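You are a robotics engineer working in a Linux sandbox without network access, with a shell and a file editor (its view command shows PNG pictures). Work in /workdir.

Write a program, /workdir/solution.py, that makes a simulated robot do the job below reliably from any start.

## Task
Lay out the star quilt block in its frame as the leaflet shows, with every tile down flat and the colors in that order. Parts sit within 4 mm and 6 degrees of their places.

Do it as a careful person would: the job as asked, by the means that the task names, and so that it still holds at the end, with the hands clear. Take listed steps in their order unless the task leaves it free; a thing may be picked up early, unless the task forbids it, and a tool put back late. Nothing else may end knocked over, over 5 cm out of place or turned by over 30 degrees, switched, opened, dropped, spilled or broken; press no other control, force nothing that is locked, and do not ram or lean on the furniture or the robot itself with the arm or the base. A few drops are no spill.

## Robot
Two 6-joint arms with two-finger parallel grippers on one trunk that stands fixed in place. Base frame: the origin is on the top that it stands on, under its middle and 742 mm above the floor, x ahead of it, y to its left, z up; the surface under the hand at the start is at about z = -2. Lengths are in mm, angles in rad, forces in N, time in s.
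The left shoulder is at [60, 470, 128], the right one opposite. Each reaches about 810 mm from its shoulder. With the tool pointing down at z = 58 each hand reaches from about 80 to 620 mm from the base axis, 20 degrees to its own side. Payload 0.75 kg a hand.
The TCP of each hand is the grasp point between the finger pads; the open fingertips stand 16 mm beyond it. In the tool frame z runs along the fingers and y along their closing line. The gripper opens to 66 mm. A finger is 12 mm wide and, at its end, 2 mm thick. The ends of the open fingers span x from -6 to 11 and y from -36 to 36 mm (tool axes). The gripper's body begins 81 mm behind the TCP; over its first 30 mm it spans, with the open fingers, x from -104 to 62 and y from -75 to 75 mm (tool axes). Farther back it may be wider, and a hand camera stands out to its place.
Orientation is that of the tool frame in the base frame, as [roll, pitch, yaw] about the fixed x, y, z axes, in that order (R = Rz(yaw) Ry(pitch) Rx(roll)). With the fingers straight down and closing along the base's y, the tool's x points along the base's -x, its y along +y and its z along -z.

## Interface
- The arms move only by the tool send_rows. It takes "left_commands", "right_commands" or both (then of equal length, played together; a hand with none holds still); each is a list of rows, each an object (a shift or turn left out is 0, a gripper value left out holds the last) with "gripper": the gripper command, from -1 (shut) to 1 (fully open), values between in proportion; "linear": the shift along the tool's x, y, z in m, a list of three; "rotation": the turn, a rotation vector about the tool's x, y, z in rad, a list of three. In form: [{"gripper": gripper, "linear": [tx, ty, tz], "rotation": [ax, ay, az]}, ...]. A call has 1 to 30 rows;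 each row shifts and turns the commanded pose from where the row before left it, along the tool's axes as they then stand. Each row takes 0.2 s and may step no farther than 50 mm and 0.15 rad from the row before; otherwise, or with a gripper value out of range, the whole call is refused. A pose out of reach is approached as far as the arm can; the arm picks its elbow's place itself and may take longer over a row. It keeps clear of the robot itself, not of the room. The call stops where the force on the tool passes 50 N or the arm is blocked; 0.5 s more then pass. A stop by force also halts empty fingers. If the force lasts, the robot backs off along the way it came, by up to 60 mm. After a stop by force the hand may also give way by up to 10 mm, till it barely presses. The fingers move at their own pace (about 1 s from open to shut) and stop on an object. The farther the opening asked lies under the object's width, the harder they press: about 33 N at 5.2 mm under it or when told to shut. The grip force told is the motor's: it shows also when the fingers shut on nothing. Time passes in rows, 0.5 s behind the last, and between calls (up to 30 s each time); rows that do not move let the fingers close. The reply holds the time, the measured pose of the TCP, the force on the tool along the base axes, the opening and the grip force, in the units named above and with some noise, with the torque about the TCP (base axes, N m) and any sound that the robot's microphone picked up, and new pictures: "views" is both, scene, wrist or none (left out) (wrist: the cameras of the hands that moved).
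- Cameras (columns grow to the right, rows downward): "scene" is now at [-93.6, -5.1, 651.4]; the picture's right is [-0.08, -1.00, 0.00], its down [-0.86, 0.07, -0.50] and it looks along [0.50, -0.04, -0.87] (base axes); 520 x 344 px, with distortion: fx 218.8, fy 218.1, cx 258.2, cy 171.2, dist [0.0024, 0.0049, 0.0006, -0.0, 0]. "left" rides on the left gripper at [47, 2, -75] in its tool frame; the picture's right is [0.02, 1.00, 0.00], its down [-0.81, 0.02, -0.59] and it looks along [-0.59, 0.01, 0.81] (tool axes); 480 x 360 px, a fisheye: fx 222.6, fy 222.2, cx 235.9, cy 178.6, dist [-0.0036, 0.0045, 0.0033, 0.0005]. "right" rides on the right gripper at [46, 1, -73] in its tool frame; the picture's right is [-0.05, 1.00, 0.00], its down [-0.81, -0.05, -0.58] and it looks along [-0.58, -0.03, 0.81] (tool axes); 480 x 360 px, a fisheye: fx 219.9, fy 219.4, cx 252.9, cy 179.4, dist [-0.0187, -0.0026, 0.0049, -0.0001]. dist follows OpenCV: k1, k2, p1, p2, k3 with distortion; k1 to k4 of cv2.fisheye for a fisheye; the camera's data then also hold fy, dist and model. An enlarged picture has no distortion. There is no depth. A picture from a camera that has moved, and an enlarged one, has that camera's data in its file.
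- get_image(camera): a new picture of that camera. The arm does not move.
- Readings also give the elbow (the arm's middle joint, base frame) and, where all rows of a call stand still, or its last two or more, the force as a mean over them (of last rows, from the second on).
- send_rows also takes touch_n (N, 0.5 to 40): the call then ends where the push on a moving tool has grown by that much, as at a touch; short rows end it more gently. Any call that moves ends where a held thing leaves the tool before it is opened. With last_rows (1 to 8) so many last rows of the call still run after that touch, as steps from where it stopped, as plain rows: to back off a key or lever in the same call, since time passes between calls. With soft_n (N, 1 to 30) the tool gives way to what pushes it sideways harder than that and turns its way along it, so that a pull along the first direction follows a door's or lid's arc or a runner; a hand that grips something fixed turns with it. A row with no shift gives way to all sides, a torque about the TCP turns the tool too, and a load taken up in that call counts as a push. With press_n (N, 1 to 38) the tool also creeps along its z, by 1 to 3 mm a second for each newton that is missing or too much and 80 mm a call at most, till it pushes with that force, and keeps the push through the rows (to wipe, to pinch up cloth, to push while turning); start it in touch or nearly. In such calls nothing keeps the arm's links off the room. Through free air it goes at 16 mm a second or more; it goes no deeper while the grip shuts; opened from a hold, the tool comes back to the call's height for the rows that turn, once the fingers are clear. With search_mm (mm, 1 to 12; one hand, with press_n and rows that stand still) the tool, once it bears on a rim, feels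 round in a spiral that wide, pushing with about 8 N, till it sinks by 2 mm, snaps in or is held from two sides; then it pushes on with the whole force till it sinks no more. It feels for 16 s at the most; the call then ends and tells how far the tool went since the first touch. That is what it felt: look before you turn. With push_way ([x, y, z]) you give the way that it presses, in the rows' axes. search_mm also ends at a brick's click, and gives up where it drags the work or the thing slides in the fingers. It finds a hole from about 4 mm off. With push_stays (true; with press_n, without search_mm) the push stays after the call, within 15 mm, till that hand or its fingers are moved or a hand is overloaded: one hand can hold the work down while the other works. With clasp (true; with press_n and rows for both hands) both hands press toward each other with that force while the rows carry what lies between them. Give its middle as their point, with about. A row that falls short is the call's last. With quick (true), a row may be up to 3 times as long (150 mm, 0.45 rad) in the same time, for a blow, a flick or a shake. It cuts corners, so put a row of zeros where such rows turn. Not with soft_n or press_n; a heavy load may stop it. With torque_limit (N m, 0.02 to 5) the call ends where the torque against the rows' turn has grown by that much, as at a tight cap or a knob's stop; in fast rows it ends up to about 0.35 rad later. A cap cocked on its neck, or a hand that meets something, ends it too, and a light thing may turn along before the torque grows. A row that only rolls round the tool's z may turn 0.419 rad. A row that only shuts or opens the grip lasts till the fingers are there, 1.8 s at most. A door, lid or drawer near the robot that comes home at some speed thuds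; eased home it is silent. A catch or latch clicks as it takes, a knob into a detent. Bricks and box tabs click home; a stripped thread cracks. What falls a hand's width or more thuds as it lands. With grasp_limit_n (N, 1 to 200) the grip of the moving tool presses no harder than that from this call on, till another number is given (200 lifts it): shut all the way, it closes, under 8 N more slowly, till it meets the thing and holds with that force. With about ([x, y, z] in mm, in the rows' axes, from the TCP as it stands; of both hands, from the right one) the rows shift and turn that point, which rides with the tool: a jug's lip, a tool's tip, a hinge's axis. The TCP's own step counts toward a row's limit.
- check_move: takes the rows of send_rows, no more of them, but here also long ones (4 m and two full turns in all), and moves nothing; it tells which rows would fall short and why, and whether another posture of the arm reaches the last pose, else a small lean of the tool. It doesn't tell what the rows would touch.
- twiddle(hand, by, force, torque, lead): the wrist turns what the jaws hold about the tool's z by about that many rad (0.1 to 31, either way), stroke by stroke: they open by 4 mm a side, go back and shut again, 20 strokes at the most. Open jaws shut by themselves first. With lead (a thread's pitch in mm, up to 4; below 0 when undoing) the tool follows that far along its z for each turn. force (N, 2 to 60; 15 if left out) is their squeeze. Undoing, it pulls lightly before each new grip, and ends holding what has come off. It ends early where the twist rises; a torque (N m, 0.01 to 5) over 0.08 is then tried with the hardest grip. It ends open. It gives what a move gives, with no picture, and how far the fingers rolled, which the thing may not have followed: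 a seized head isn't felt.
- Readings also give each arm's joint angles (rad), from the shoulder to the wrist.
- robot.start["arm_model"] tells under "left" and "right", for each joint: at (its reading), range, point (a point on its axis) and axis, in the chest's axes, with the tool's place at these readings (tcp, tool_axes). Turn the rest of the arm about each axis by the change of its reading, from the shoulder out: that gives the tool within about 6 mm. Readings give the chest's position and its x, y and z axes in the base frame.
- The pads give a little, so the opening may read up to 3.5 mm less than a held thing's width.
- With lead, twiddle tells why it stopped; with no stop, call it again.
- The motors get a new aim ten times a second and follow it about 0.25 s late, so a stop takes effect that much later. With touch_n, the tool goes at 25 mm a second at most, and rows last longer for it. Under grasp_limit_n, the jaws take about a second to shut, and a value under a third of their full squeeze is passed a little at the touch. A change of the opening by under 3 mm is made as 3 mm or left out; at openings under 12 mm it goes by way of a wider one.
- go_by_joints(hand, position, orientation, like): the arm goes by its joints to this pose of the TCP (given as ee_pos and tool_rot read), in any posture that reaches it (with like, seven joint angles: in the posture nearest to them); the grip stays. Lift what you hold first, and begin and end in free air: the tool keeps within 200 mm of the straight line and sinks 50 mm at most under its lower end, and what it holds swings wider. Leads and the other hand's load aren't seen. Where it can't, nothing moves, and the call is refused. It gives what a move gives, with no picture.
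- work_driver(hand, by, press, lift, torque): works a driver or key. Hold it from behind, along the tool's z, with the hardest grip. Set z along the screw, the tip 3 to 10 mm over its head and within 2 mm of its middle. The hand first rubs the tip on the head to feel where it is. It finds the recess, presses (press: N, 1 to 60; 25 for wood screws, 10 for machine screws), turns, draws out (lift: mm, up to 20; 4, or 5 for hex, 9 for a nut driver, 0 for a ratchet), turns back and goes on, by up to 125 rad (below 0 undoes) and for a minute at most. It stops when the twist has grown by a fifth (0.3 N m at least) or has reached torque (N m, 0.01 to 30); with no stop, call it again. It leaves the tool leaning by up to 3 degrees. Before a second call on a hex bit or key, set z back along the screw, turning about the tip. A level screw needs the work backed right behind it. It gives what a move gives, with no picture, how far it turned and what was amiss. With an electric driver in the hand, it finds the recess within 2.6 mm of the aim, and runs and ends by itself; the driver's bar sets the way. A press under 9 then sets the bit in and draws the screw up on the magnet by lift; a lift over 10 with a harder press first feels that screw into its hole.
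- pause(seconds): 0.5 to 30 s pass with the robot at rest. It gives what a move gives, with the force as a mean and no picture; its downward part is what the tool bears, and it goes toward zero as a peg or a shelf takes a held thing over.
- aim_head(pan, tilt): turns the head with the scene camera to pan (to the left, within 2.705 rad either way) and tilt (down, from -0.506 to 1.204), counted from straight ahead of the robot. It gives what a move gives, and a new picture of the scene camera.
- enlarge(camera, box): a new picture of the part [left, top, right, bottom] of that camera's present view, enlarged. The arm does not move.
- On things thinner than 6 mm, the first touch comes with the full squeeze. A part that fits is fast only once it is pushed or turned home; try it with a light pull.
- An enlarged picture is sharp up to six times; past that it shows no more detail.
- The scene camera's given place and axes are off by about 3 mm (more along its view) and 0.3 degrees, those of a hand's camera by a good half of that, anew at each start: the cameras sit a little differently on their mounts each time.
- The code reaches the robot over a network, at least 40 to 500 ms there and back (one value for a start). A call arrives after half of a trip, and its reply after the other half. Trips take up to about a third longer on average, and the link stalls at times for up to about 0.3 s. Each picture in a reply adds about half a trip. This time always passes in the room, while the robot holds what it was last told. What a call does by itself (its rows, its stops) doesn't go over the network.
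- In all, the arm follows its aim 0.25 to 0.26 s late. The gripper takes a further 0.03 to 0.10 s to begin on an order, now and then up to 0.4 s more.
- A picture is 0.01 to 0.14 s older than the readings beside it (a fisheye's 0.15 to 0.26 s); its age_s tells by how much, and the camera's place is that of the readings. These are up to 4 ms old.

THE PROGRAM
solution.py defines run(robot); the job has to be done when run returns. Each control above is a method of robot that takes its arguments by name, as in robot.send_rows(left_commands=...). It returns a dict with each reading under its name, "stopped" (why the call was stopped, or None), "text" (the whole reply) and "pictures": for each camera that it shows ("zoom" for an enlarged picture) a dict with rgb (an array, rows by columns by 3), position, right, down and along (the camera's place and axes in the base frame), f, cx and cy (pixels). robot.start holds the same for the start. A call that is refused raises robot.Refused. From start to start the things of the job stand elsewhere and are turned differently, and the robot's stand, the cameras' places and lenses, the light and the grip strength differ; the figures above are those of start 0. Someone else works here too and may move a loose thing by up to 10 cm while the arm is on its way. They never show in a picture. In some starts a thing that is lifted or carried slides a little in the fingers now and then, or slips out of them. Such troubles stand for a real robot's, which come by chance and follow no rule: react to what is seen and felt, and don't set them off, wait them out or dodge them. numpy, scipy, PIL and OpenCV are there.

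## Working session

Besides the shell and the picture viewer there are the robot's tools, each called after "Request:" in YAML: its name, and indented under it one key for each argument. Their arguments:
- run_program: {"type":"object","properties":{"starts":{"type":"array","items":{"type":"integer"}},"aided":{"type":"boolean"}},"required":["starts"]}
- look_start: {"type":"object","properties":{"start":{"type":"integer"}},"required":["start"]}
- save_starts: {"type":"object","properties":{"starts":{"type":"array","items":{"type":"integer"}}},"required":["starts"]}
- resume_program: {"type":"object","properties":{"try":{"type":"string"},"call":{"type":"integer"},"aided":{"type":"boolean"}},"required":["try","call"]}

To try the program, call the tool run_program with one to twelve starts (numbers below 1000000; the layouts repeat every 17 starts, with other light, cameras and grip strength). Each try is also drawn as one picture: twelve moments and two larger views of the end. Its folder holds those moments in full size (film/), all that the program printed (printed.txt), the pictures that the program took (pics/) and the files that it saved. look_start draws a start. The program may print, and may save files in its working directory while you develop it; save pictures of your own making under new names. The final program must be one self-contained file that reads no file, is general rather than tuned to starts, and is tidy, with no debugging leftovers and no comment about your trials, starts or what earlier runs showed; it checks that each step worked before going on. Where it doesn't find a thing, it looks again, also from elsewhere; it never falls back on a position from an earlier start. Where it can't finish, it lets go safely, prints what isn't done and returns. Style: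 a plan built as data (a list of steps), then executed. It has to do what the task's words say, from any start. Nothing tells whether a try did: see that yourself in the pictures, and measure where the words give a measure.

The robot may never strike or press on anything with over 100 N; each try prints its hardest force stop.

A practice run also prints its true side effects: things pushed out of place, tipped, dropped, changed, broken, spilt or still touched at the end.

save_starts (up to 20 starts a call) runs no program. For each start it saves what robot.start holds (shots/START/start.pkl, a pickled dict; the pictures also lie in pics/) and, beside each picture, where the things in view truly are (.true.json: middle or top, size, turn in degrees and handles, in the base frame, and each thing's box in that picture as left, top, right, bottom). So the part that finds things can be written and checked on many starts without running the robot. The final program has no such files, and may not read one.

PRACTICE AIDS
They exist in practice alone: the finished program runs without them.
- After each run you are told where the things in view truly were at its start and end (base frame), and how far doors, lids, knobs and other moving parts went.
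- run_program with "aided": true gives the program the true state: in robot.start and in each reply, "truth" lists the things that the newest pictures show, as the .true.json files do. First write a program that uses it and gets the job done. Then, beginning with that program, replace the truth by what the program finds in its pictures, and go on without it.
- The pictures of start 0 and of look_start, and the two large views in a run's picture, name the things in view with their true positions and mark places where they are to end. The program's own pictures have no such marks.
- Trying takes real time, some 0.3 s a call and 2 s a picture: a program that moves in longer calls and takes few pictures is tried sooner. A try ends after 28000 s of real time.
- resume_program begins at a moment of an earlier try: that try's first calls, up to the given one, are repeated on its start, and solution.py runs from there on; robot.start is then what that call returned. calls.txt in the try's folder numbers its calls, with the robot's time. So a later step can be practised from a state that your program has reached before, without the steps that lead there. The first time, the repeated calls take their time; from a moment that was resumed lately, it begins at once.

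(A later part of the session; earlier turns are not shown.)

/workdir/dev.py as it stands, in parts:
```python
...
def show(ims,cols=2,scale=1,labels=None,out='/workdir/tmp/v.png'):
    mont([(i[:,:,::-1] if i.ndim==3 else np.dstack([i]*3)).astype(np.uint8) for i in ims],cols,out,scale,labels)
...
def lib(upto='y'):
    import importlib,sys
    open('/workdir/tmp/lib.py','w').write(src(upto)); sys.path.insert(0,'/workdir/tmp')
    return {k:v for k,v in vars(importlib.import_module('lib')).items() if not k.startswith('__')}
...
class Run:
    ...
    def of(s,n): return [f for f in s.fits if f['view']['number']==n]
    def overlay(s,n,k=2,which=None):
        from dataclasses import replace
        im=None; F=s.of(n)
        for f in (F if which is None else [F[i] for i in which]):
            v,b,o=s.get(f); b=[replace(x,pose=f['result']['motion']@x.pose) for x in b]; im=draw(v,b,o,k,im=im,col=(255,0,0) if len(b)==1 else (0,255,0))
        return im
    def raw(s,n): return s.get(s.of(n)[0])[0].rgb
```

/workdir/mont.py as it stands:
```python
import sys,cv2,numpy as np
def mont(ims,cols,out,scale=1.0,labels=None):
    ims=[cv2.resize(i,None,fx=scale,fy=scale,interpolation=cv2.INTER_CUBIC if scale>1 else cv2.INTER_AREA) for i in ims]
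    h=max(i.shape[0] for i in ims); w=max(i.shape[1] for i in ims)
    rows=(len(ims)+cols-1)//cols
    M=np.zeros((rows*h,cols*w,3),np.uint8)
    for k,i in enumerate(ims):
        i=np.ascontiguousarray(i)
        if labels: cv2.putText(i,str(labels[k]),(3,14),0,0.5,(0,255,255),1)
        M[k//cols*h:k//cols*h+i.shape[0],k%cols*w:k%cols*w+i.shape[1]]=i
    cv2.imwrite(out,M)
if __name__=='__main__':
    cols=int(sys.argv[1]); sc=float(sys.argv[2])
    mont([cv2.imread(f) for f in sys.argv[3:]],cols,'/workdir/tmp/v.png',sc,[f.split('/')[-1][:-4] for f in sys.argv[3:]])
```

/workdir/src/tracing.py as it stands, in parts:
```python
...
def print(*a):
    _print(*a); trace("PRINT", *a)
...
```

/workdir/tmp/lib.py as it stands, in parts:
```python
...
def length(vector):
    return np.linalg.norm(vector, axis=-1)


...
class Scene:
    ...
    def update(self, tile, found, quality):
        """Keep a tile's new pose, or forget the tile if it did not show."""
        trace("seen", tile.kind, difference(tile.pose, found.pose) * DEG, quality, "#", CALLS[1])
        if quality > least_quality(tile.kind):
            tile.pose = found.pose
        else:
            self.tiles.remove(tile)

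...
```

```bash
cd /workdir && cat src/f_motion.py src/g_plan.py
```

```text
# ---------------------------------------------------------------- moving the arms

class Trouble(Exception):
    """A step went wrong in a way that calls for a new look at the scene."""


FULL_OPENING = 66.0


class Arm:
    """One arm: it tracks the commanded pose and works its joints through their friction."""

    # How far from its goal each joint tends to come to rest after a small move.
    SCATTER = np.radians((0.06, 0.08, 0.12, 0.16, 0.16, 0.14))
    # How far the aim has to lead each joint to move it backward and forward, with the arm stretched.
    LEADS = np.radians([(-0.28, -2.0, -1.0, -0.15, -0.4, -0.35), (0.28, -0.35, 0.05, 0.15, -0.05, 0.35)])

    def __init__(self, robot, side):
        self.robot, self.side = robot, side
        self.chain = Chain(robot.start, side)
        self.read(robot.start)
        view = View(robot.start["pictures"][side])
        fingers = fit(view, [Fingers(FULL_OPENING, self.reading)], self.reading, (2, 2, 2, 0.003, 0.003, 0.003))
        self.mount = inverse(nudged(self.reading, fingers.change * (fingers.support > 0.6))) @ view.pose
        self.calibration = Calibration(self.chain, robot.start["pictures"]["scene"]["position"])
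        trace("fingers", fingers.change[:3], fingers.support)
        self.aim = None
        self.extra_leads = np.zeros((2, 6))

    def read(self, reply):
        axes = Rotation.from_euler("xyz", reply[f"{self.side}_tool_rot"]).as_matrix()
        self.reading = pose(reply[f"{self.side}_ee_pos"], axes)
        self.joints = self.chain.joints(self.reading)
        self.opening = reply[f"{self.side}_opening"]

    @property
    def tool(self):
        """Where the tool truly is."""
        return self.calibration.tool(self.joints)

    def reset_aim(self):
        """Rise a little, and make the commanded pose a known one."""
        reply = self.send([{"linear": (0.015 * self.reading[2, :3]).tolist()}])
        aim = self.joints + self.leads(self.joints).mean(0) - (0, 0.02, 0, 0, 0, 0)
        tool = self.chain.tool(aim)
        self.command(self.robot.go_by_joints, hand=self.side, like=list(reply[f"{self.side}_joint angles"]),
                     position=tool[:3, 3].tolist(),
                     orientation=Rotation.from_matrix(tool[:3, :3]).as_euler("xyz").tolist())
        self.aim = aim

    def command(self, control, **arguments):
        """Call one of the robot's moving controls; if it does not get through, the aim is no longer known."""
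        try:
            reply = control(**arguments)
        except self.robot.Refused as refusal:
            self.aim = None
            raise Trouble(f"the {self.side} arm refused a move ({refusal})") from refusal
        self.read(reply)
        if reply["stopped"] or "out of reach" in reply["text"]:
            self.aim = None
            trace("STOP", reply["text"][:400])
            raise Trouble(f"the {self.side} arm stopped ({reply['stopped'] or 'out of reach'})")
        return reply

    def send(self, rows):
        return self.command(self.robot.send_rows, **{f"{self.side}_commands": rows})

    def open_to(self, opening):
        self.send([{"gripper": 2 * opening / FULL_OPENING - 1}])

    def leads(self, joints):
        stretch = (np.cos(joints[SHOULDER]) + np.cos(joints[SHOULDER] + joints[ELBOW])) / 2
        return self.LEADS * (1, stretch, 1, 1, 1, 1) + self.extra_leads

    def drive(self, path):
        """Take the joints through these angles, one row each; the aim of a resting joint lies between its leads."""
        if min(joints[ELBOW] for joints in path) < min(0.1, self.joints[ELBOW] - 0.02):
            raise Trouble(f"the place is out of the {self.side} arm's reach")
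        if self.aim is None:
            self.reset_aim()
        aims = [self.aim]
        for last, joints in zip([self.joints, *path], path):
            share = np.clip(0.5 + (joints - last) / 0.0004, 0, 1)
            aims.append(joints + (self.leads(joints) * [1 - share, share]).sum(0))
        rows = []
        for a, b in zip(aims, aims[1:]):
            whole = difference(self.chain.tool(a), self.chain.tool(b))
            count = 2 + int(max(length(whole[:3]) / 44, length(whole[3:]) / 0.135))
            tools = [self.chain.tool(joints) for joints in np.linspace(a, b, count)]
            for step in map(difference, tools, tools[1:]):
                rows.append({"linear": (step[:3] / 1000).tolist(), "rotation": step[3:].tolist()})
        for first in range(0, len(rows), 30):
            self.send(rows[first:first + 30])
        self.aim = aims[-1]

    def bearing(self, place):
        return math.atan2(*(place - self.chain.shoulder)[1::-1])

    def line(self, start, end, step=30.0):
        """Tool poses on a straight line that ease in and out, turning the way that the wrist can."""
        def split(tool):
            heading, spin = math.atan2(-tool[0, 1], tool[1, 1]), self.calibration.joints(tool)[SPIN]
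            return wrapped(heading - self.bearing(tool[:3, 3]) + spin) - spin, about(2, -heading) @ tool[:3, :3]

        (first_turn, first_lean), (last_turn, last_lean) = split(start), split(end)
        shift, lean = (end - start)[:3, 3], turn_of(first_lean.T @ last_lean)
        count = 3 + int(1.6 * max(length(shift) / step, abs(last_turn - first_turn) / 0.11, length(lean) / 0.08))
        tools = []
        for share in (1 - np.cos(np.linspace(0, math.pi, count + 1)[1:])) / 2:
            place = start[:3, 3] + share * shift
            heading = self.bearing(place) + first_turn + share * (last_turn - first_turn)
            tools.append(pose(place, about(2, heading) @ first_lean @ turn(share * lean)))
        return tools

    def glide(self, target, step=12.0):
        self.drive(self.calibration.joints(self.line(self.tool, target, step)))
        trace("glide", offset_between(target, self.tool) * DEG)

    def best_turns(self, goal, tolerance):
        """Joint turns toward the goal that leave at rest each joint whose move isn't worth its scatter."""
        jacobian = self.chain.jacobian(goal) / np.array(tolerance)[:, None]
        error = jacobian @ (goal - self.joints)
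        risks = (jacobian ** 2).sum(0) * self.SCATTER ** 2
        best, least = np.zeros(6), np.inf
        for code in range(1, 64):
            chosen = (code >> np.arange(6)) & 1
            turns = np.linalg.lstsq(jacobian * chosen, error, rcond=None)[0] * chosen
            cost = ((error - jacobian @ turns) ** 2).sum() + risks @ chosen
            if cost < least:
                best, least = turns, cost
        return best

    def nudge(self, target, tolerance, free=True):
        """One small move toward the target; in free air, what it misses by corrects the leads."""
        turns = self.best_turns(self.calibration.joints(target), tolerance)
        goal = self.joints + turns
        self.drive([goal - turns / 2, goal])
        if free:
            missed = np.clip(goal - self.joints, -0.008, 0.008)
            self.extra_leads = np.clip(self.extra_leads + 0.4 * missed * [turns < 0, turns > 0], -0.015, 0.015)
        trace("nudge", np.degrees(turns), np.degrees(self.joints - goal), offset_between(target, self.tool) * DEG)

    def settle(self, target, tolerance, tries=8, free=True):
        """Nudge the tool to the target; tell whether it got within the tolerance."""
        for left in range(tries, -1, -1):
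            tips = [nudged(p, (0, 0, FINGER_END, 0, 0, 0)) for p in (self.tool, target)]
            if (abs(offset_between(*tips)) < tolerance).all():
                return True
            if left:
                self.nudge(target, tolerance, free)
        return False


# ---------------------------------------------------------------- choosing grips and routes

CRUISE_Z = BOARD_Z + 80
HEADINGS = np.arange(24) * math.pi / 12
# The tool's lean about its closing line, with what it costs in the camera's view of the tile.
LEANS, LEAN_COSTS = np.radians((-27, -14, 0, 10, 20, 27)), np.array((6, 3.5, 1.2, 0.4, 0, 0.2))
HAND_POINTS = np.array([(x, y, z) for x in (-104, -20, 62) for y in (-75, 0, 75) for z in (-81, -140)]
                       + [(x, y, -43) for x in (-30, 26) for y in (-55, 55)]
                       + [(70, y, -65) for y in (-25, 25)], float)
IMPOSSIBLE = 1e4
RELAY_COST = 4.0


def grip_pose(lean, heading):
    """The tool's pose against a tile whose knob it holds, with the fingertips 3 mm above the tile's face."""
    height = 3 + 8.7 * math.cos(lean) + 6 * abs(math.sin(lean))
    return pose((0, 0, height), about(2, heading) @ DOWN @ about(1, lean)) @ pose((-PAD_MIDDLE, 0, -9))


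GRIPS = np.array([[grip_pose(lean, heading) for heading in HEADINGS] for lean in LEANS])


def cruising(tools):
    tools = np.array(tools)
    tools[..., 2, 3] = np.maximum(tools[..., 2, 3], CRUISE_Z)
    return tools


def margins(arm, scene, tools):
    """For each tool pose, the room left to each of the arm's limits; 1 is comfortable and 0 is none."""
    joints = arm.calibration.joints(tools)
    low = np.maximum(arm.chain.low, (-2.2, -9, 0.22, -1.4, 0.2, -3.0))
    high = np.minimum(arm.chain.high, (2.2, 9, 9, 1.4, 9, 3.0))
    points = np.swapaxes(tools[..., :3, :3] @ HAND_POINTS.T + tools[..., :3, 3:], -1, -2)
    return np.concatenate([np.minimum(joints - low, high - joints) / (0.1, 0.08, 0.25, 0.4, 0.2, 0.2),
                           (scene.clearance(points).min(-1, keepdims=True) - 6) / 15], -1)


def awkwardness(arm, scene, tools):
    """How near the arm comes to its limits at these tool poses and above them."""
    room = np.minimum(margins(arm, scene, tools), margins(arm, scene, cruising(tools)))
    return (np.maximum(room, IMPOSSIBLE ** -0.5) ** -2).sum(-1)


def grip_costs(arm, scene, tile_poses):
    """The awkwardness of each grip on a tile at each of these poses, by lean and heading."""
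    return awkwardness(arm, scene, np.asarray(tile_poses)[..., None, None, :, :] @ GRIPS)


def variants(kind, slot):
    """The poses in which a tile fills the slot."""
    return [nudged(slot, (0, 0, 0, 0, 0, yaw)) for yaw in np.arange(0, 6.2, period_of(kind))]


@dataclass
class Move:
    """One carry: which arm takes the tile by which grip, and to which pose."""
    cost: float
    arm: Arm
    tile: Tile
    grip: np.ndarray
    goal: np.ndarray


def cheapest(arms, tile, goals, costs):
    """The best move from costs by arm, goal, lean and heading."""
    arm, goal, lean, heading = index = np.unravel_index(np.argmin(costs), costs.shape)
    return Move(costs[index], arms[arm], tile, GRIPS[lean, heading], goals[goal])


def free_spots(scene, tile):
    """Level places outside the frame where the tile can lie at any turn."""
    radius = length(corners_of(tile.kind)).max() * tile.scale + 6
    rims = np.vstack([apply(t.pose, t.face() * t.scale / 0.85) for t in scene.tiles if t is not tile]
                     + [apply(scene.frame.pose, scene.frame.face() * scene.frame.scale * 1.08)])
    spots = []
    for x in np.arange(70, 520, 15):
        for y in np.arange(-300, 301, 15):
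            middle = np.array((x, y, BOARD_Z))
            ring = middle + radius * np.c_[circle(12), np.zeros(12)]
            levels = scene.ground(ring)
            if (np.ptp(levels) == 0 and levels[0] <= BOARD_Z and length((rims - middle)[:, :2]).min() > radius
                    and min(robot_gap(ring).min(), scene.upright_gap(ring).min()) > 5):
                spots.append(pose((x, y, levels[0] + THICKNESS * tile.scale)))
    return spots[::1 + len(spots) // 80]


def turned_spots(spots):
    return [nudged(spot, (0, 0, 0, 0, 0, yaw)) for yaw in HEADINGS for spot in spots]


def spot_costs(arms, scene, spots):
    """The grips' costs at the turned spots, by arm, spot, lean and heading."""
    costs = np.array([grip_costs(arm, scene, spots) for arm in arms])
    return np.concatenate([np.roll(costs, -k, -1) for k in range(len(HEADINGS))], 1)


def take_costs(arms, scene, tile):
    """The grips' costs where the tile lies; after a failure they are stirred, so that another grip gets its turn."""
    costs = np.array([grip_costs(arm, scene, [tile.pose]) for arm in arms])
    return costs + tile.failures * np.random.default_rng(tile.failures).uniform(0, 1.5, costs.shape)


def plan_move(arms, scene, tile, slot):
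    """The best way to bring the tile to the slot, or to a spot from where a second move can."""
    goals = variants(tile.kind, slot)
    if tile.seated:
        goals = [min(goals, key=lambda goal: abs(difference(goal, tile.pose)[5]))]
    take = take_costs(arms, scene, tile)
    lay = np.array([grip_costs(arm, scene, goals) for arm in arms]) + LEAN_COSTS[:, None]
    direct = cheapest(arms, tile, goals, take + lay)
    spots = free_spots(scene, tile) if direct.cost > RELAY_COST + take.min() + lay.min() else []
    if not spots:
        return direct
    there = spot_costs(arms, scene, spots)
    onward = (there + lay.min(1, keepdims=True)).min((0, 2, 3), keepdims=True)
    costs = take + there + 0.3 * LEAN_COSTS[:, None] + onward + RELAY_COST
    return min(direct, cheapest(arms, tile, turned_spots(spots), costs), key=lambda move: move.cost)


def plan_clearing(arms, scene, tile):
    """The best way to put the tile aside."""
    spots = free_spots(scene, tile)
    if not spots:
        raise Trouble(f"there is no room to put the {tile.kind} tile aside")
    costs = take_costs(arms, scene, tile) + spot_costs(arms, scene, spots) + LEAN_COSTS[:, None]
    return cheapest(arms, tile, turned_spots(spots), costs)


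def route(arm, scene, start, end):
    """Tool poses from start to end, bent toward the open space before the shoulder as far as is needed."""
    hub = np.array((340, 0.66 * arm.chain.shoulder[1], CRUISE_Z))
    enough = min(1.0, margins(arm, scene, np.array([start, end])).min() - 0.15)
    best, most = None, -np.inf
    for pull in (0, 0.15, 0.3, 0.6, 1):
        stops = [pose(pull * (hub - p[:3, 3])) @ p for p in (start, end)]
        for stop, p in zip(stops, (start, end)):
            stop[:3, :3] = about(2, arm.bearing(stop[:3, 3]) - arm.bearing(p[:3, 3])) @ p[:3, :3]
        stops = [start, *stops, end] if pull else [start, end]
        tools = np.array([tool for a, b in zip(stops, stops[1:]) for tool in arm.line(a, b)])
        room = margins(arm, scene, tools).min()
        if room > most:
            best, most = tools, room
        if most >= enough:
            break
    trace("route", len(best), pull, most, enough)
    return best
```

```bash
cd /workdir && cat src/h_hand.py
```

```text
# ---------------------------------------------------------------- handling tiles

WORK_OPENING = 33.0
ROUGH = (1.2, 1.2, 1.0, 0.03, 0.03, 0.04)
FINE = (0.5, 0.5, 0.9, 0.015, 0.015, 0.008)


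def fit_held(view, tile, fingers):
    """Fit a tile whose knob is between the pads: where it was, or where it has slid if that matches better."""
    closing, up = fingers.pose[:3, 1], tile.pose[:3, 2]
    across, middle = unit(np.cross(closing, up)), tile.place + 10 * up
    knob = pose(middle, np.column_stack([across, np.cross(up, across), up]))
    pads = pose(middle + closing * (closing @ (fingers.pose[:3, 3] - middle)),
                np.column_stack([across, closing, np.cross(across, closing)]))
    tile = tile.at(pads @ inverse(knob) @ tile.pose)
    still = fit(view, [tile], pads, (0.8, 0.3, 0.8, 0.008, 0.012, 0.04), [fingers])
    slid = max((fit(view, [tile], pads, (2, 0.3, 5, 0.02, 0.1, 0.15), [fingers], 2, seed) for seed in range(4)),
               key=lambda r: r.quality)
    result = slid if slid.quality > still.quality + 0.1 else still
    return tile.at(result.motion @ tile.pose), result


class Hand(Arm):
    """An arm with its camera, which finds, carries and lays tiles."""

    def __init__(self, robot, side, scene):
        super().__init__(robot, side)
        self.scene = scene
        self.held = self.grip = self.hold = None

    @property
    def carried(self):
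        return self.held.at(self.tool @ self.hold)

    def tool_for(self, tile_pose):
        return tile_pose @ inverse(self.hold)

    def fingers(self):
        return Fingers(self.opening, self.tool, self.calibration.scale)

    def posed(self, view):
        view.pose = self.tool @ pose(self.mount[:3, 3] * self.calibration.scale, self.mount[:3, :3])
        return view

    def look(self):
        self.read(self.robot.pause(seconds=0.5))
        return self.posed(View(self.robot.get_image(camera=self.side)["pictures"][self.side]))

    def travel(self, target):
        """Rise clear of the tiles and cross to above the target."""
        start = cruising(self.tool)
        rise = self.line(self.tool, start, 15) if self.tool[2, 3] < CRUISE_Z - 8 else []
        self.drive(self.calibration.joints([*rise, *route(self, self.scene, start, cruising(target))]))
        trace("travel", offset_between(cruising(target), self.tool) * DEG)

    def park(self, ahead=330):
        """Go out of the head camera's sight of the work."""
        rest = pose((ahead, self.chain.shoulder[1], 280), DOWN)
        for _ in range(3):
            with suppress(Trouble):
                return self.travel(rest) if self.scene.board else self.glide(rest, 30)
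        raise Trouble(f"the {self.side} arm does not come clear")

    def locate(self, view, landmarks, tries=1):
        """Learn where the tool truly is from how the picture shows these things; tell whether they showed."""
        slopes, expected = self.calibration.expect(self.joints)
        others = [self.fingers()] + ([self.carried] if self.held else [])
        results = [fit(self.posed(view), landmarks, self.tool, expected, others, 1, seed) for seed in range(tries)]
        result = max(results, key=lambda r: r.count)
        trace("locate", result.change[:6] * DEG, "sd", np.sqrt(np.diag(result.doubt))[:6] * DEG, result.support, int(result.count), "#", view.number)
        if result.support < 0.55:
            return False
        self.calibration.learn(slopes, expected, -result.change[:6], result.doubt[:6, :6])
        return True

    def calibrate(self):
        """Look at the frame and the tiles from several postures; tell whether enough views matched."""
        middle = self.scene.frame.pose[:3, 3]
        inward = unit((self.chain.shoulder - middle) * (1, 1, 0))
        matched = 0
        for back, height, spin, lean in ((90, 170, 0, 0), (90, 130, -1.3, 0.3), (50, 110, -2.5, 0.35),
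                                         (230, 150, -0.6, 0.1), (90, 130, 1.3, 0.3), (50, 110, 2.5, 0.35)):
            place = middle + back * inward + (0, 0, height)
            tool = pose(place, about(2, self.bearing(place) - spin) @ DOWN @ about(1, lean))
            while margins(self, self.scene, tool).min() < 0.5 and length(tool[:3, 3] - place) < 150:
                tool = pose(15 * inward) @ tool
            with suppress(Trouble):
                self.travel(tool)
                matched += self.locate(self.look(), [self.scene.frame, *self.scene.tiles], 3)
        trace("calibration", self.calibration.state[:3], self.calibration.state[6] * 100, np.degrees(self.calibration.state[7:16]), self.calibration.state[16:19])
        return matched >= 3

    def sight(self, tile, guess, spread):
        """The tile's pose as this hand sees it."""
        view = self.look()
        others = [self.fingers(), *self.scene.others_than(tile)]
        if tile.seated:
            self.locate(view, self.laid())
            found, result = fit_tile(self.posed(view), tile, (1, 1, 0.3, 0, 0, 0.005), others)
        else:
            found, result = follow_tile(view, tile.at(guess), spread, others)
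        trace("sight", difference(guess, found.pose) * DEG, result.quality, "#", view.number)
        if result.quality < 0.5:
            raise Trouble(f"the {tile.kind} tile is not where it was seen")
        return found.pose

    def pick(self, tile, grip):
        """Take the tile by its knob."""
        self.open_to(WORK_OPENING)
        self.travel(tile.pose @ grip)
        self.glide(raised(tile.pose @ grip, 35))
        seen = self.sight(tile, tile.pose, (4, 4, 3, 0.02, 0.02, 0.04))
        self.glide(raised(seen @ grip, 9))
        seen = self.sight(tile, seen, (1.5, 1.5, 1.5, 0.01, 0.01, 0.02))
        if not self.settle(seen @ grip, ROUGH) and not self.settle(seen @ grip, 2 * np.array(ROUGH), 2):
            raise Trouble(f"the fingers did not get round the {tile.kind} tile's knob")
        self.held, self.grip, self.hold = tile, grip, inverse(self.tool) @ seen
        self.open_to(0)
        self.hold[1, 3] = 0
        trace("shut", self.opening)
        self.feel_hold()

    def holds(self):
        return self.opening > 0.8 * KNOB_RADIUS * self.held.scale

    def feel_hold(self):
        if not self.holds():
            raise Trouble(f"the {self.held.kind} tile is not in the fingers")

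    def check_hold(self, view):
        """Measure how the tile sits in the fingers now."""
        self.feel_hold()
        found, result = fit_held(view, self.carried, self.fingers())
        trace("hold", difference(self.carried.pose, found.pose) * DEG, result.quality, self.opening, "#", view.number)
        if result.quality < 0.35:
            raise Trouble(f"the {found.kind} tile does not show in the fingers")
        self.hold = inverse(self.tool) @ found.pose

    def lift(self):
        self.held.seated = False
        self.glide(raised(self.tool, 18))
        self.check_hold(self.look())

    def laid(self):
        return [self.scene.frame] + [t for t in self.scene.tiles if t.seated and t is not self.held]

    def observe(self, entry):
        """Measure the hold and the hand's place, and make sure that the tile can be laid from this hold."""
        view = self.look()
        self.check_hold(view)
        if not self.locate(view, self.laid()):
            raise Trouble("the frame is not as it was seen")
        if margins(self, self.scene, self.tool_for(entry)).min() < -0.2:
            raise Trouble(f"the {self.held.kind} tile has slid too far in the fingers")

    def heights(self):
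        """How far each corner of the carried tile's underside is above the frame's floor."""
        return self.carried.corners(-THICKNESS)[:, 2] - self.scene.frame.pose[2, 3]

    def sunk(self):
        """Tell whether all corners of the carried tile are well below the tops of its neighbours."""
        return self.heights().max() < THICKNESS * self.held.scale - 2

    def miss(self, goal):
        return length((self.carried.corners() - self.held.at(goal).corners())[:, :2]).max()

    def enter(self, entry):
        """Line the tile up just above its gap and lower it in; tell whether it went."""
        tops = THICKNESS * self.held.scale
        wanted = self.scene.gaps(self.held, entry).min()
        for attempt in range(14):
            self.nudge(self.tool_for(raised(entry, tops + 2.5)), FINE)
            gap = self.scene.gaps(self.held, self.carried.pose).min()
            if gap > min(wanted - 0.4 - 0.05 * attempt, 2) and self.heights().min() < tops + 3.5:
                break
        trace("gate", wanted, gap, self.heights())
        for _ in range(3):
            self.nudge(self.tool_for(raised(entry, 3)), FINE, free=False)
            if self.sunk():
                break
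        trace("entered", self.scene.gaps(self.held, self.carried.pose).min(), self.heights())
        return self.sunk()

    def slide_home(self, goal):
        """Bring the tile to its place just above the floor; tell whether a new look shows it down in its gap."""
        for _ in range(2):
            for attempt in range(9):
                if self.miss(goal) < 0.6 + 0.1 * attempt and self.heights().mean() < 2.3 + 0.15 * attempt:
                    break
                self.nudge(self.tool_for(raised(goal, 1.7)), FINE, free=False)
            self.check_hold(self.look())
            trace("home", offset_between(goal, self.carried.pose) * DEG)
            if self.miss(goal) < 1.8 and self.sunk():
                break
        return self.sunk()

    def lay(self, goal):
        """Lay the gripped tile at its place in the frame; one that is down already is only slid."""
        if not (self.held.seated and self.miss(goal) < 12 and self.slide_home(goal)):
            self.lift()
            entry = self.scene.roomiest(self.held, goal)
            self.travel(self.tool_for(entry))
            self.observe(entry)
            for _ in range(4):
                self.glide(self.tool_for(raised(entry, THICKNESS + 9)))
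                self.observe(entry)
                if self.enter(entry) and self.slide_home(goal):
                    break
                trace("RETRY", self.heights())
            else:
                raise Trouble(f"the {self.held.kind} tile did not go into its gap")
        tile = self.release()
        tile.pose, tile.seated = flat_pose(*tile.place[:2], goal[2, 3], yaw_of(tile.pose)), True

    def put_down(self, spot):
        """Put the carried tile down on a free spot."""
        tool = spot @ self.grip
        lowest = self.held.at(tool @ self.hold).corners(-THICKNESS)[:, 2].min()
        tool = raised(tool, spot[2, 3] - THICKNESS * self.held.scale - lowest)
        self.travel(tool)
        self.glide(raised(tool, 6))
        self.settle(tool, (4, 4, 1, 0.1, 0.1, 0.1), 3, free=False)
        self.release()

    def release(self):
        """Open by stages, as fingertips that sink onto the tile would drag it along."""
        tile, tool = self.held, self.tool
        tile.pose, tile.seated, self.held = self.carried.pose, False, None
        self.open_to(2 * KNOB_RADIUS * tile.scale + 4.5)
        if self.tool[2, 3] < tool[2, 3] - 0.8:
            self.nudge(raised(tool, 1.5), ROUGH, free=False)
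        self.open_to(WORK_OPENING)
        return tile

    def let_go(self):
        """Free the hand after trouble: what it still holds goes down on the nearest free spot."""
        self.read(self.robot.pause(seconds=1))
        for _ in range(2):
            if self.held and self.holds():
                spots = turned_spots(free_spots(self.scene, self.held)) or [self.held.pose]
                tools = np.array(spots) @ self.grip
                costs = awkwardness(self, self.scene, tools) + length(tools[:, :3, 3] - self.tool[:3, 3]) / 150
                with suppress(Trouble):
                    self.put_down(spots[costs.argmin()])
        if self.held:
            self.release()
```

```bash
cd /workdir && cat src/i_job.py src/tracing.py e2.py build.py dev.py
```

```text
# ---------------------------------------------------------------- the job

@dataclass
class Step:
    """One step of the leaflet: the tiles of a kind go to these places, given as x, y and turn in the frame."""
    kind: str
    places: list


def build_plan(colours):
    """The leaflet's steps: corner squares, side triangles, then the star a colour at a time."""
    def ring(radius, angles, turned):
        return [(radius * math.cos(a), radius * math.sin(a), a + turned) for a in np.radians(angles)]

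    plan = [Step("square", ring(104.2, (45, 135, 225, 315), math.pi / 4)),
            Step("triangle", ring(86.96, (0, 90, 180, 270), math.pi / 2))]
    for number, colour in enumerate(colours):
        plan.append(Step(colour, ring(56.4, (45 * number - 67.5, 45 * number + 112.5), 0)))
    return plan


def misfit(tile, slot):
    """How far the tile is shifted and turned from filling the slot."""
    error = inverse(slot) @ tile.pose
    return length(error[:3, 3]), abs(wrapped(yaw_of(error), period_of(tile.kind)))


# Tiles are laid this much farther out than drawn, which shares the frame's play among all the gaps.
SPREAD = 1.018
MOST_SHIFT, MOST_TURN = 3.2, math.radians(4.5)
MOST_MOVES = 60
# The head's pan and tilt, and how far ahead the hands rest; the first is the usual one.
OUTLOOKS = ((0, 0.95, 330), (0.3, 0.85, 480), (-0.3, 1.05, 250))


class Job:
    """Carries out the plan, checking each tile with the head camera before going on."""

    def __init__(self, robot):
        self.scene = Scene(robot)
        self.hands = [Hand(robot, side, self.scene) for side in ("left", "right")]
        self.plan = []

    def look_from(self, pan, tilt, ahead):
        for hand in self.hands:
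            hand.park(ahead)
        self.scene.aim(pan, tilt)

    def prepare(self):
        """Find the frame and the tiles, make the plan from the leaflet, and calibrate the arms."""
        for outlook in OUTLOOKS:
            self.look_from(*outlook)
            colours = self.scene.locate_frame() and self.scene.read_leaflet()
            if colours:
                break
        else:
            raise Trouble("the frame or the leaflet was not found")
        self.plan = build_plan(colours)
        self.scene.find_missing()
        for hand in self.hands:
            hand.open_to(WORK_OPENING)
            if not (hand.calibrate() or hand.calibrate()):
                raise Trouble(f"the {hand.side} hand's camera does not show the frame")
            hand.park()

    def search(self, kind):
        """Look for a missing tile with the head turned other ways and the arms elsewhere."""
        for outlook in reversed(OUTLOOKS):
            self.look_from(*outlook)
            self.scene.find_missing()
        self.scene.review_laid()
        if self.scene.missing(kind):
            raise Trouble(f"a {kind} tile is nowhere to be seen")

    def slot(self, place, spread=1.0):
        x, y, yaw = place
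        frame = self.scene.frame
        return frame.pose @ flat_pose(*(frame.scale * np.array((x * spread, y * spread, THICKNESS))), yaw)

    def fills(self, tile, place):
        shift, spin = misfit(tile, self.slot(place))
        return tile.seated and shift < MOST_SHIFT + 0.25 * min(tile.slides, 3) and spin < MOST_TURN

    def open_work(self, step):
        """The step's tiles that are not in place, and its places that are not filled."""
        tiles = [t for t in self.scene.tiles if t.kind == step.kind]
        return ([t for t in tiles if not any(self.fills(t, p) for p in step.places)],
                [p for p in step.places if not any(self.fills(t, p) for t in tiles)])

    def open_steps(self):
        return [step for step in self.plan if self.open_work(step)[1]]

    def nearest_slot(self, tile):
        slots = [self.slot(p, SPREAD) for step in self.plan if step.kind == tile.kind for p in step.places]
        return min(slots, key=lambda slot: misfit(tile, slot))

    def stray(self, tile):
        """How far a laid tile's corners are from where they were meant to be."""
        shift, spin = misfit(tile, self.nearest_slot(tile))
        return shift + 45 * spin

    def crowding_tile(self, move):
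        """The laid tile that has to be slid back before the move's gap is wide enough, if there is one."""
        scene = self.scene
        if move.tile.seated or not scene.in_frame(move.tile.at(move.goal)):
            return None
        entry = scene.roomiest(move.tile, move.goal)
        gaps = scene.gaps(move.tile, entry)
        near = [t for t, gap in zip(scene.neighbours(move.tile, entry), gaps[4:])
                if gap < 1.5 and t.slides < 2 and self.stray(t) > 1.2]
        return max(near, key=self.stray) if near and gaps.min() < 0.55 else None

    def next_move(self, tiles, places):
        """Share the tiles out among the places, and give the move to make first."""
        scene = self.scene
        fallen = [t for t in scene.tiles if scene.in_frame(t) and not t.seated]
        for tile in fallen:
            if tile not in tiles:
                return plan_clearing(self.hands, scene, tile)
        moves = [[plan_move(self.hands, scene, t, self.slot(p, SPREAD)) for p in places] for t in tiles]
        urgency = [[2 * (m.tile in fallen) + (misfit(m.tile, m.goal)[0] < 25) for m in row] for row in moves]
        costs = np.minimum([[m.cost for m in row] for row in moves], IMPOSSIBLE) - 2 * IMPOSSIBLE * np.array(urgency)
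        row, column = min(zip(*linear_sum_assignment(costs)), key=lambda pair: costs[pair])
        crowding = self.crowding_tile(moves[row][column])
        if crowding and not fallen:
            return plan_move(self.hands, scene, crowding, self.nearest_slot(crowding))
        return moves[row][column]

    def carry_out(self, move):
        hand, tile = move.arm, move.tile
        trace("=== MOVE", tile.kind, hand.side, tile.place, move.goal[:2, 3], move.cost, "call", CALLS[0])
        if move.cost >= IMPOSSIBLE:
            raise Trouble(f"no hand can take the {tile.kind} tile where it lies")
        trace("NOTE slide" if tile.seated else "" if self.scene.in_frame(tile.at(move.goal)) else "NOTE aside")
        tile.slides += tile.seated
        try:
            hand.pick(tile, move.grip)
            if self.scene.in_frame(tile.at(move.goal)):
                hand.lay(move.goal)
            else:
                hand.lift()
                hand.put_down(move.goal)
        except Trouble as trouble:
            print(f"Looking again, as {trouble}.")
            tile.failures += 1
            with suppress(Trouble):
                hand.let_go()
        hand.park()
        if not tile.seated:
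            self.scene.review_loose()
        self.scene.review_laid()
        trace("RESULT", tile.kind, offset_between(move.goal, tile.pose) * DEG)

    def execute(self):
        """Keep working on the first unfinished step, so that a disturbed one is put right before going on."""
        for _ in range(MOST_MOVES):
            steps = self.open_steps()
            if not steps:
                return
            tiles, places = self.open_work(steps[0])
            if tiles:
                self.carry_out(self.next_move(tiles, places))
            else:
                self.search(steps[0].kind)

    def finish(self):
        """Leave the hands empty and clear, and tell what is not done."""
        for hand in self.hands:
            with suppress(Trouble):
                hand.let_go()
                hand.park()
        for step in self.open_steps():
            print(f"Not done: {len(self.open_work(step)[1])} of the {step.kind} tiles not in place.")
        if not self.plan:
            print("Not done: no tile is laid.")
        elif not self.open_steps():
            print("The block is laid.")


def run(robot):
    robot = Recorder(robot)  # trace
    job = Job(robot)
    try:
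        job.prepare()
        job.execute()
    except (Trouble, robot.Refused) as trouble:
        print(f"Stopping, as {trouble}.")
    except Exception: robot.save(job); raise  # trace
    job.finish()
    robot.save(job)  # trace


import pickle, zlib, time
np.set_printoptions(precision=1, suppress=True, linewidth=200, floatmode="fixed")
DEG = np.array((1, 1, 1, 57.3, 57.3, 57.3))
CALLS = [0, 0]
LINES, FITS = [], []
def trace(*a):
    def one(x):
        if isinstance(x, np.ndarray): return "[" + " ".join(("%.2f" if a[0] == "nudge" else "%.1f") % v for v in x.ravel()) + "]"
        return "%.2f" % x if isinstance(x, float) else str(x)
    LINES.append(" ".join(map(one, a)))
_print = print
def print(*a):
    _print(*a); trace("PRINT", *a)
_view_init, _fit = View.__init__, fit
def _init(self, picture):
    _view_init(self, picture); self.number = CALLS[1]; self.crc = zlib.crc32(self.rgb.tobytes())
View.__init__ = _init
def fit(view, bodies, anchor, spread, others=(), searches=1, seed=0):
    r = _fit(view, bodies, anchor, spread, others, searches, seed)
    pack = lambda bs: [(type(b).__name__, {k: np.copy(v) if isinstance(v, np.ndarray) else v for k, v in vars(b).items()}) for b in bs]
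    FITS.append(dict(view={k: v for k, v in vars(view).items() if k != "rgb"}, bodies=pack(bodies), anchor=np.copy(anchor), spread=spread, others=pack(others), searches=searches, result=vars(r)))
    return r
class Recorder:
    def __init__(self, robot):
        self.robot, self.start, self.Refused, self.log, self.t0 = robot, robot.start, robot.Refused, [], time.time()
    def __getattr__(self, name):
        def call(**k):
            CALLS[0] += 1
            t = time.time(); r = getattr(self.robot, name)(**k)
            CALLS[1] += bool(r.get("pictures"))
            self.log.append(dict({a: b for a, b in r.items() if a != "pictures"}, name=name, n=CALLS[0], line=len(LINES), real=time.time() - t, rows=len(k.get("left_commands", k.get("right_commands", [])))))
            return r
        return call
    def save(self, job):
        s = job.scene
        open("trace.txt", "w").write("\n".join(LINES) + "\n")
        pickle.dump(dict(fits=FITS, calls=self.log, frame=s.frame and vars(s.frame), tiles=[vars(t) for t in s.tiles]), open("log.pkl", "wb"))
        _print("real %.0f s, cpu %.0f s," % (time.time() - self.t0, time.process_time()), {k: sum(l.startswith(k) for l in LINES) for k in ("===", "RETRY", "nudge", "STOP")})


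_send, _rng = Arm.send, []
def _dropping(self, rows):
    if not _rng: _rng.append(np.random.default_rng(int(abs(self.robot.start["left_ee_pos"][0] * 10 + self.robot.start["right_ee_pos"][1] * 1000))))
    if getattr(self, "held", None) and len(rows) > 11 and self.opening > 6 and self.tool[2, 3] < CRUISE_Z - 10 and _rng[0].random() < 0.27:
        k = int(_rng[0].integers(len(rows) - 3))
        rows[k]["gripper"] = -0.3; rows[k + 3]["gripper"] = -1
        trace("NOTE drop at row", k, "of", len(rows))
        _send(self, rows)
        return _send(self, [{"gripper": -1}])
    return _send(self, rows)
Arm.send = _dropping
import sys,re,glob
def build(extra=None,final=False,upto='y'):
    import os
    s=''.join(open(f).read() for f in sorted(glob.glob('/workdir/src/?_*.py')) if os.path.basename(f)[0]<=upto)
    if final: s=''.join(l for l in s.splitlines(True) if not re.match(r'\s*(trace|snap)\(',l) and '# trace' not in l)
    else: s+=open('/workdir/src/tracing.py').read()
    if extra: s+=open(extra).read()
    open('/workdir/solution.py','w').write(s); compile(s,'solution.py','exec')
if __name__=='__main__':
    a=sys.argv[1:]; build(next((x for x in a if x.endswith('.py')),None),'final' in a)
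import json,glob,cv2,numpy as np,pickle,os
from mont import mont
np.set_printoptions(precision=2,suppress=True,linewidth=170)
def load(f):
    if f.endswith('.png') or f.endswith('.json'): f=f.rsplit('.',1)[0]
    d=json.load(open(f+'.json'))
    for k in ('position','right','down','along','dist'):
        if k in d: d[k]=np.array(d[k],float)
    d['rgb']=np.ascontiguousarray(cv2.imread(f+'.png')[:,:,::-1]); d['file']=f
    return d
def truth(s): return json.load(open(f'/workdir/shots/{s}/pics/000_scene.true.json'))['things']
def show(ims,cols=2,scale=1,labels=None,out='/workdir/tmp/v.png'):
    mont([(i[:,:,::-1] if i.ndim==3 else np.dstack([i]*3)).astype(np.uint8) for i in ims],cols,out,scale,labels)
def stitch(ps,f=1300):
    bx=[(-p['cx']/p['f'],-p['cy']/p['f'],(p['rgb'].shape[1]-p['cx'])/p['f'],(p['rgb'].shape[0]-p['cy'])/p['f']) for p in ps]
    bx=np.array(bx)*f; x0,y0=bx[:,:2].min(0); x1,y1=bx[:,2:].max(0)
    M=np.zeros((int(y1-y0),int(x1-x0),3),np.uint8)
    for p in ps:
        k=f/p['f']; A=np.array([[k,0,-k*p['cx']-x0],[0,k,-k*p['cy']-y0]])
        cv2.warpAffine(p['rgb'],A,M.shape[1::-1],M,borderMode=cv2.BORDER_TRANSPARENT)
    return dict(ps[0],rgb=M,f=f,cx=-x0,cy=-y0)
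def loadlog(run):
    L=pickle.load(open(run+'/log.pkl','rb')); k=0
    for e in L:
        if e['pics']:
            k+=1; e['files']={c:f'{run}/pics/{k:03d}_{c}' for c in e['pics']}
    return L
def loadlog(run):
    L=pickle.load(open(run+'/log.pkl','rb'))
    ks=sorted({int(os.path.basename(f).split('_')[0]) for f in glob.glob(run+'/pics/*.png')})
    E=[e for e in L if e['pics']]
    for e,k in zip(E,ks[1:]): e['files']={c:f'{run}/pics/{k:03d}_{c}' for c in e['pics']}
    return L
def pic(e,c=None): return load(e['files'][c] if c else list(e['files'].values())[0])
def src(upto='z'):
    return '\n'.join(open(f).read() for f in sorted(glob.glob('/workdir/src/?_*.py')) if os.path.basename(f)[0]<=upto)
def lib(upto='y'):
    import importlib,sys
    open('/workdir/tmp/lib.py','w').write(src(upto)); sys.path.insert(0,'/workdir/tmp')
    return {k:v for k,v in vars(importlib.import_module('lib')).items() if not k.startswith('__')}
def draw(view,bodies,others=(),k=2,crop=None,col=(255,0,0),im=None):
    import lib
    if im is None: im=cv2.resize(view.rgb,None,fx=k,fy=k,interpolation=cv2.INTER_CUBIC)
    e=lib.Edges(view,bodies,list(bodies)+list(others))
    if e.count:
        for p in (e.pixels+.5)*k: cv2.circle(im,(int(p[0]),int(p[1])),0 if k<2 else 1,col,-1)
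        if crop:
            u,v=((e.pixels.min(0)+e.pixels.max(0))/2*k).astype(int); im=im[max(0,v-crop[1]):v+crop[1],max(0,u-crop[0]):u+crop[0]]
    return im
def cropview(m,P,w=260,h=173):
    import lib
    u,v=lib.View(m).project(P).astype(int); u=max(u-w,0); v=max(v-h,0)
    return lib.View(dict(m,rgb=m['rgb'][v:v+2*h,u:u+2*w],cx=m['cx']-u,cy=m['cy']-v))
def mosaic(s):
    return stitch([load(f) for f in sorted(glob.glob(f'/workdir/runs/004_start{s}/pics/*zoom.png'))])
def tool(e,h):
    import lib
    return lib.pose(e[h+'_ee_pos'],lib.Rotation.from_euler('xyz',e[h+'_tool_rot']).as_matrix())
class FakeRobot:
    def __init__(s,n):
        s.m=mosaic(n); s.w=load(sorted(glob.glob(f'/workdir/runs/004_start{n}/pics/*scene.png'))[-1])
    def pause(s,seconds): pass
    def aim_head(s,pan,tilt): return {'pictures':{'scene':s.w}}
    def enlarge(s,camera,box):
        w,m=s.w,s.m; b=(np.array(box,float).reshape(2,2)-[w['cx'],w['cy']])/w['f']; c=b.mean(0); f=min(520/(b[1,0]-b[0,0]),347/(b[1,1]-b[0,1]))
        cx,cy=260-c[0]*f,173.5-c[1]*f; k=f/m['f']; im=m['rgb'] if k>.8 else cv2.GaussianBlur(m['rgb'],(0,0),.5/k)
        im=cv2.warpAffine(im,np.array([[k,0,cx-.5-k*(m['cx']-.5)],[0,k,cy-.5-k*(m['cy']-.5)]]),(520,347))
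        return {'pictures':{'zoom':dict(m,rgb=im,f=f,cx=cx,cy=cy)}}
class Run:
    def __init__(s,r):
        s.dir=sorted(glob.glob(f'/workdir/runs/{r}'))[-1]; d=pickle.load(open(s.dir+'/log.pkl','rb')); vars(s).update(d); s.files=None
        s.lines=open(s.dir+'/trace.txt').read().split('\n')
    def file(s,f):
        import zlib
        fs=sorted((p for p in glob.glob(s.dir+'/pics/*.png') if not os.path.basename(p).startswith('000')),key=lambda p:int(os.path.basename(p).split('_')[0]))
        n=f['view']['number']-1
        for k in sorted(range(len(fs)),key=lambda k:abs(k-n))[:30]:
            if zlib.crc32(load(fs[k])['rgb'].tobytes())==f['view']['crc']: return fs[k]
        return fs[n]
    def get(s,f):
        import lib
        v=lib.View.__new__(lib.View); vars(v).update(f['view']); v.rgb=load(s.file(f))['rgb']
        un=lambda bs:[getattr(lib,n)(**k) for n,k in bs]
        return v,un(f['bodies']),un(f['others'])
    def of(s,n): return [f for f in s.fits if f['view']['number']==n]
    def overlay(s,n,k=2,which=None):
        from dataclasses import replace
        im=None; F=s.of(n)
        for f in (F if which is None else [F[i] for i in which]):
            v,b,o=s.get(f); b=[replace(x,pose=f['result']['motion']@x.pose) for x in b]; im=draw(v,b,o,k,im=im,col=(255,0,0) if len(b)==1 else (0,255,0))
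        return im
    def raw(s,n): return s.get(s.of(n)[0])[0].rgb
```

```bash
cd /workdir && export OMP_NUM_THREADS=1 && cat > t37.py <<'E'
from dev import *
globals().update(lib()); import lib as B
ims=[]
for r,n in (('019_start26',370),('019_start29',329)):
    R=Run(r); 
    print([l for l in R.lines if l.endswith('# %d'%n)])
    ims.append(R.overlay(n,1)); ims.append(R.raw(n))
show(ims,2)
E
python3 t37.py
```

```text
['seen square [0.8 -0.5 0.0 0.0 0.0 0.0] 0.12 # 370', 'seen square [0.1 0.0 0.0 0.0 0.0 -0.1] 0.65 # 370', 'seen square [-0.0 0.0 0.0 0.0 0.0 -0.0] 0.83 # 370', 'seen triangle [0.0 -0.0 0.0 0.0 0.0 0.0] 0.71 # 370', 'seen triangle [0.0 -0.0 0.0 0.0 0.0 -0.0] 0.71 # 370', 'seen navy [0.0 -0.0 0.0 0.0 0.0 0.0] 0.87 # 370', 'seen pink [-0.0 -0.0 0.0 0.0 0.0 -0.0] 0.69 # 370', 'seen teal [-0.0 0.0 0.0 0.0 0.0 -0.0] 0.87 # 370', 'seen square [-0.0 0.0 0.0 0.0 0.0 -0.0] 0.83 # 370', 'seen triangle [-0.0 -0.0 0.0 0.0 0.0 -0.0] 0.73 # 370', 'seen triangle [0.0 0.0 0.0 0.0 0.0 0.0] 0.85 # 370', 'seen navy [0.3 0.7 0.0 0.0 0.0 0.3] 0.71 # 370', 'seen pink [0.1 -0.1 0.0 0.0 0.0 0.2] 0.85 # 370', 'seen teal [0.0 0.0 0.0 0.0 0.0 0.0] 0.85 # 370']
['seen square [0.7 -0.2 0.0 0.0 0.0 0.1] 0.49 # 329', 'seen square [1.3 0.4 0.0 0.0 0.0 0.1] 0.33 # 329', 'seen triangle [-0.0 0.0 0.0 0.0 0.0 0.0] 0.84 # 329', 'seen triangle [-0.0 -0.0 0.0 0.0 0.0 0.0] 0.70 # 329', 'seen triangle [-0.0 0.0 0.0 0.0 0.0 0.0] 0.69 # 329', 'seen triangle [0.0 -0.0 0.0 0.0 0.0 -0.0] 0.72 # 329', 'seen navy [-0.0 -0.1 0.0 0.0 0.0 -0.2] 0.53 # 329', 'seen pink [0.0 0.0 0.0 0.0 0.0 0.0] 0.73 # 329', 'seen teal [0.0 0.0 0.0 0.0 0.0 0.0] 0.87 # 329', 'seen square [0.3 -0.9 0.0 0.0 0.0 -0.2] 0.58 # 329', 'seen square [0.1 0.0 0.0 0.0 0.0 -0.0] 0.84 # 329', 'seen navy [-0.0 -0.0 0.0 0.0 0.0 0.0] 0.85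 # 329', 'seen pink [0.2 -0.1 0.0 0.0 0.0 -0.4] 0.77 # 329', 'seen teal [0.1 0.1 0.0 0.0 0.0 -0.1] 0.87 # 329']
```

View /workdir/tmp/v.png

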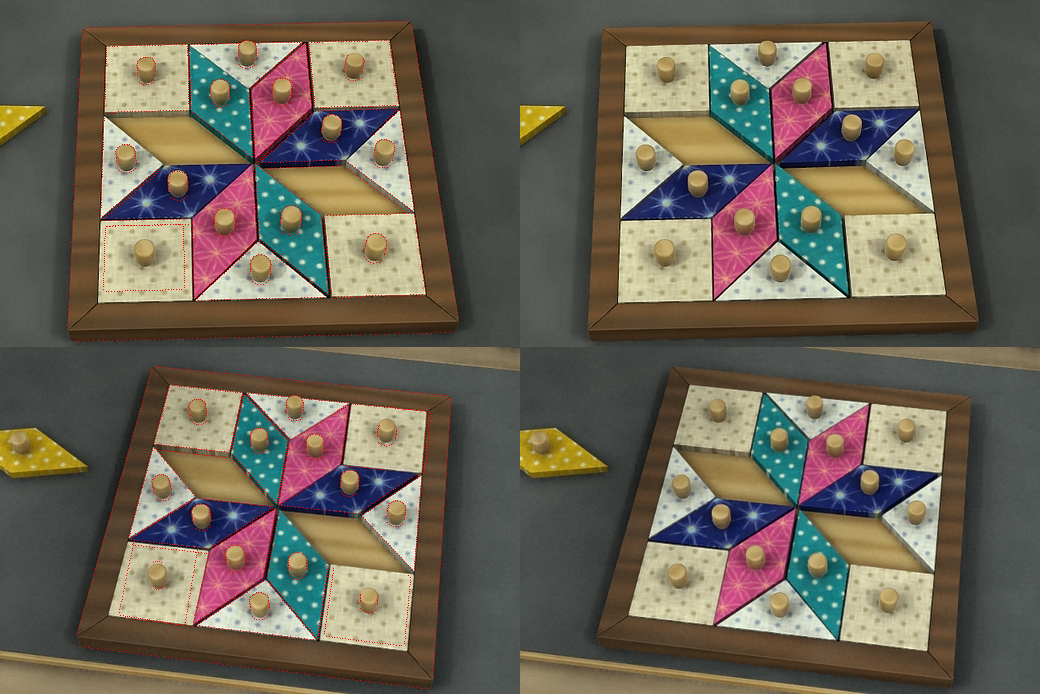

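```bash
cd /workdir && export OMP_NUM_THREADS=1 && cat > t37.py <<'E'
from dev import *
globals().update(lib()); import lib as B
for r,n in (('019_start26',370),('019_start29',329)):
    R=Run(r)
    for f in R.of(n):
        b=f['bodies'][0]
        if b[0]=='Tile' and b[1]['kind']=='square': print(b[1]['scale'],b[1]['pose'][:3,3],np.linalg.det(b[1]['pose'][:3,:3]),f['result']['quality'])
    print()
R=Run('019_start26')
last=None
for f in R.fits:
    b=f['bodies'][0]
    if len(f['bodies'])==1 and b[0]=='Tile' and b[1]['kind']=='square' and b[1]['seated']:
        p=b[1]['pose']
        if last is None: last=p
        if length(p[:2,3]-last[:2,3])<30: print(f['view']['number'],p[:3,3],'%.3g'%(np.linalg.det(p[:3,:3])-1),round(f['result']['quality'],2))
E
python3 t37.py
```

```text
0.9225099925777619 [259.94  36.26  21.53] 0.8457751924654965 0.12233694905431154
0.9225099925777619 [399.21 -98.    21.53] 0.9772713425591455 0.6478459138847419
0.9225099925777619 [396.2   39.39  21.53] 0.9983904129443893 0.830844411661527
0.9225099925777619 [ 262.15 -100.87   21.53] 1.0003035813621448 0.8278636629000383

0.9681930183718251 [243.65 -40.69  21.87] 0.9474407016890665 0.49305820218852947
0.9681930183718251 [262.1  102.74  21.87] 0.9361472926095228 0.328900451469281
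0.9681930183718251 [385.7  -59.13  21.87] 0.9749354928292899 0.5815878863920236
0.9681930183718251 [405.    83.9   21.87] 0.9983426587078384 0.8356641286006515

63 [258.89  36.55  21.53] -8.88e-16 0.86
85 [258.46  36.2   21.53] -2.33e-15 0.86
106 [258.92  35.78  21.53] -7.22e-15 0.86
150 [258.93  35.82  21.53] -2.2e-14 0.86
164 [258.93  35.82  21.53] -6.59e-14 0.86
171 [258.93  35.82  21.53] -1.98e-13 0.85
194 [258.85  36.32  21.53] -5.93e-13 0.85
201 [258.85  36.31  21.53] -1.78e-12 0.85
208 [258.85  36.27  21.53] -5.34e-12 0.85
215 [258.42  36.26  21.53] -1.6e-11 0.85
222 [258.9   36.38  21.53] -4.8e-11 0.85
241 [258.92  36.32  21.53] -1.44e-10 0.85
248 [258.92  36.32  21.53] -4.32e-10 0.85
266 [258.98  36.32  21.53] -1.3e-09 0.85
273 [258.98  36.32  21.53] -3.89e-09 0.72
280 [258.64  36.14  21.53] -1.17e-08 0.7
296 [258.91  36.1   21.53] -3.5e-08 0.7
303 [258.91  36.1   21.53] -1.05e-07 0.7
310 [258.91  36.14  21.53] -3.15e-07 0.68
317 [258.8   36.31  21.53] -9.46e-07 0.69
322 [258.8   36.32  21.53] -2.84e-06 0.68
327 [258.8   36.31  21.53] -8.51e-06 0.68
331 [258.8   36.32  21.53] -2.55e-05 0.68
336 [258.8   36.32  21.53] -7.66e-05 0.68
341 [258.8   36.32  21.53] -0.00023 0.68
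346 [258.8   36.32  21.53] -0.000689 0.68
351 [258.8   36.32  21.53] -0.00207 0.68
356 [258.81  36.32  21.53] -0.00618 0.69
361 [258.91  36.29  21.53] -0.0184 0.76
366 [259.43  36.21  21.53] -0.0543 0.86
370 [259.94  36.26  21.53] -0.154 0.12
381 [259.94  36.26  21.53] -0.154 0.11
394 [259.94  36.26  21.53] -0.154 0.12
406 [259.94  36.26  21.53] -0.154 0.12
419 [259.94  36.26  21.53] -0.154 0.11
432 [259.94  36.26  21.53] -0.154 0.12
447 [259.94  36.26  21.53] -0.154 0.11
463 [259.94  36.26  21.53] -0.154 0.11
479 [259.94  36.26  21.53] -0.154 0.12
496 [259.94  36.26  21.53] -0.154 0.12
513 [259.94  36.26  21.53] -0.154 0.12
530 [259.94  36.26  21.53] -0.154 0.12
551 [259.94  36.26  21.53] -0.154 0.11
570 [259.94  36.26  21.53] -0.154 0.12
590 [259.94  36.26  21.53] -0.154 0.12
609 [259.94  36.26  21.53] -0.154 0.12
631 [259.94  36.26  21.53] -0.154 0.12
```

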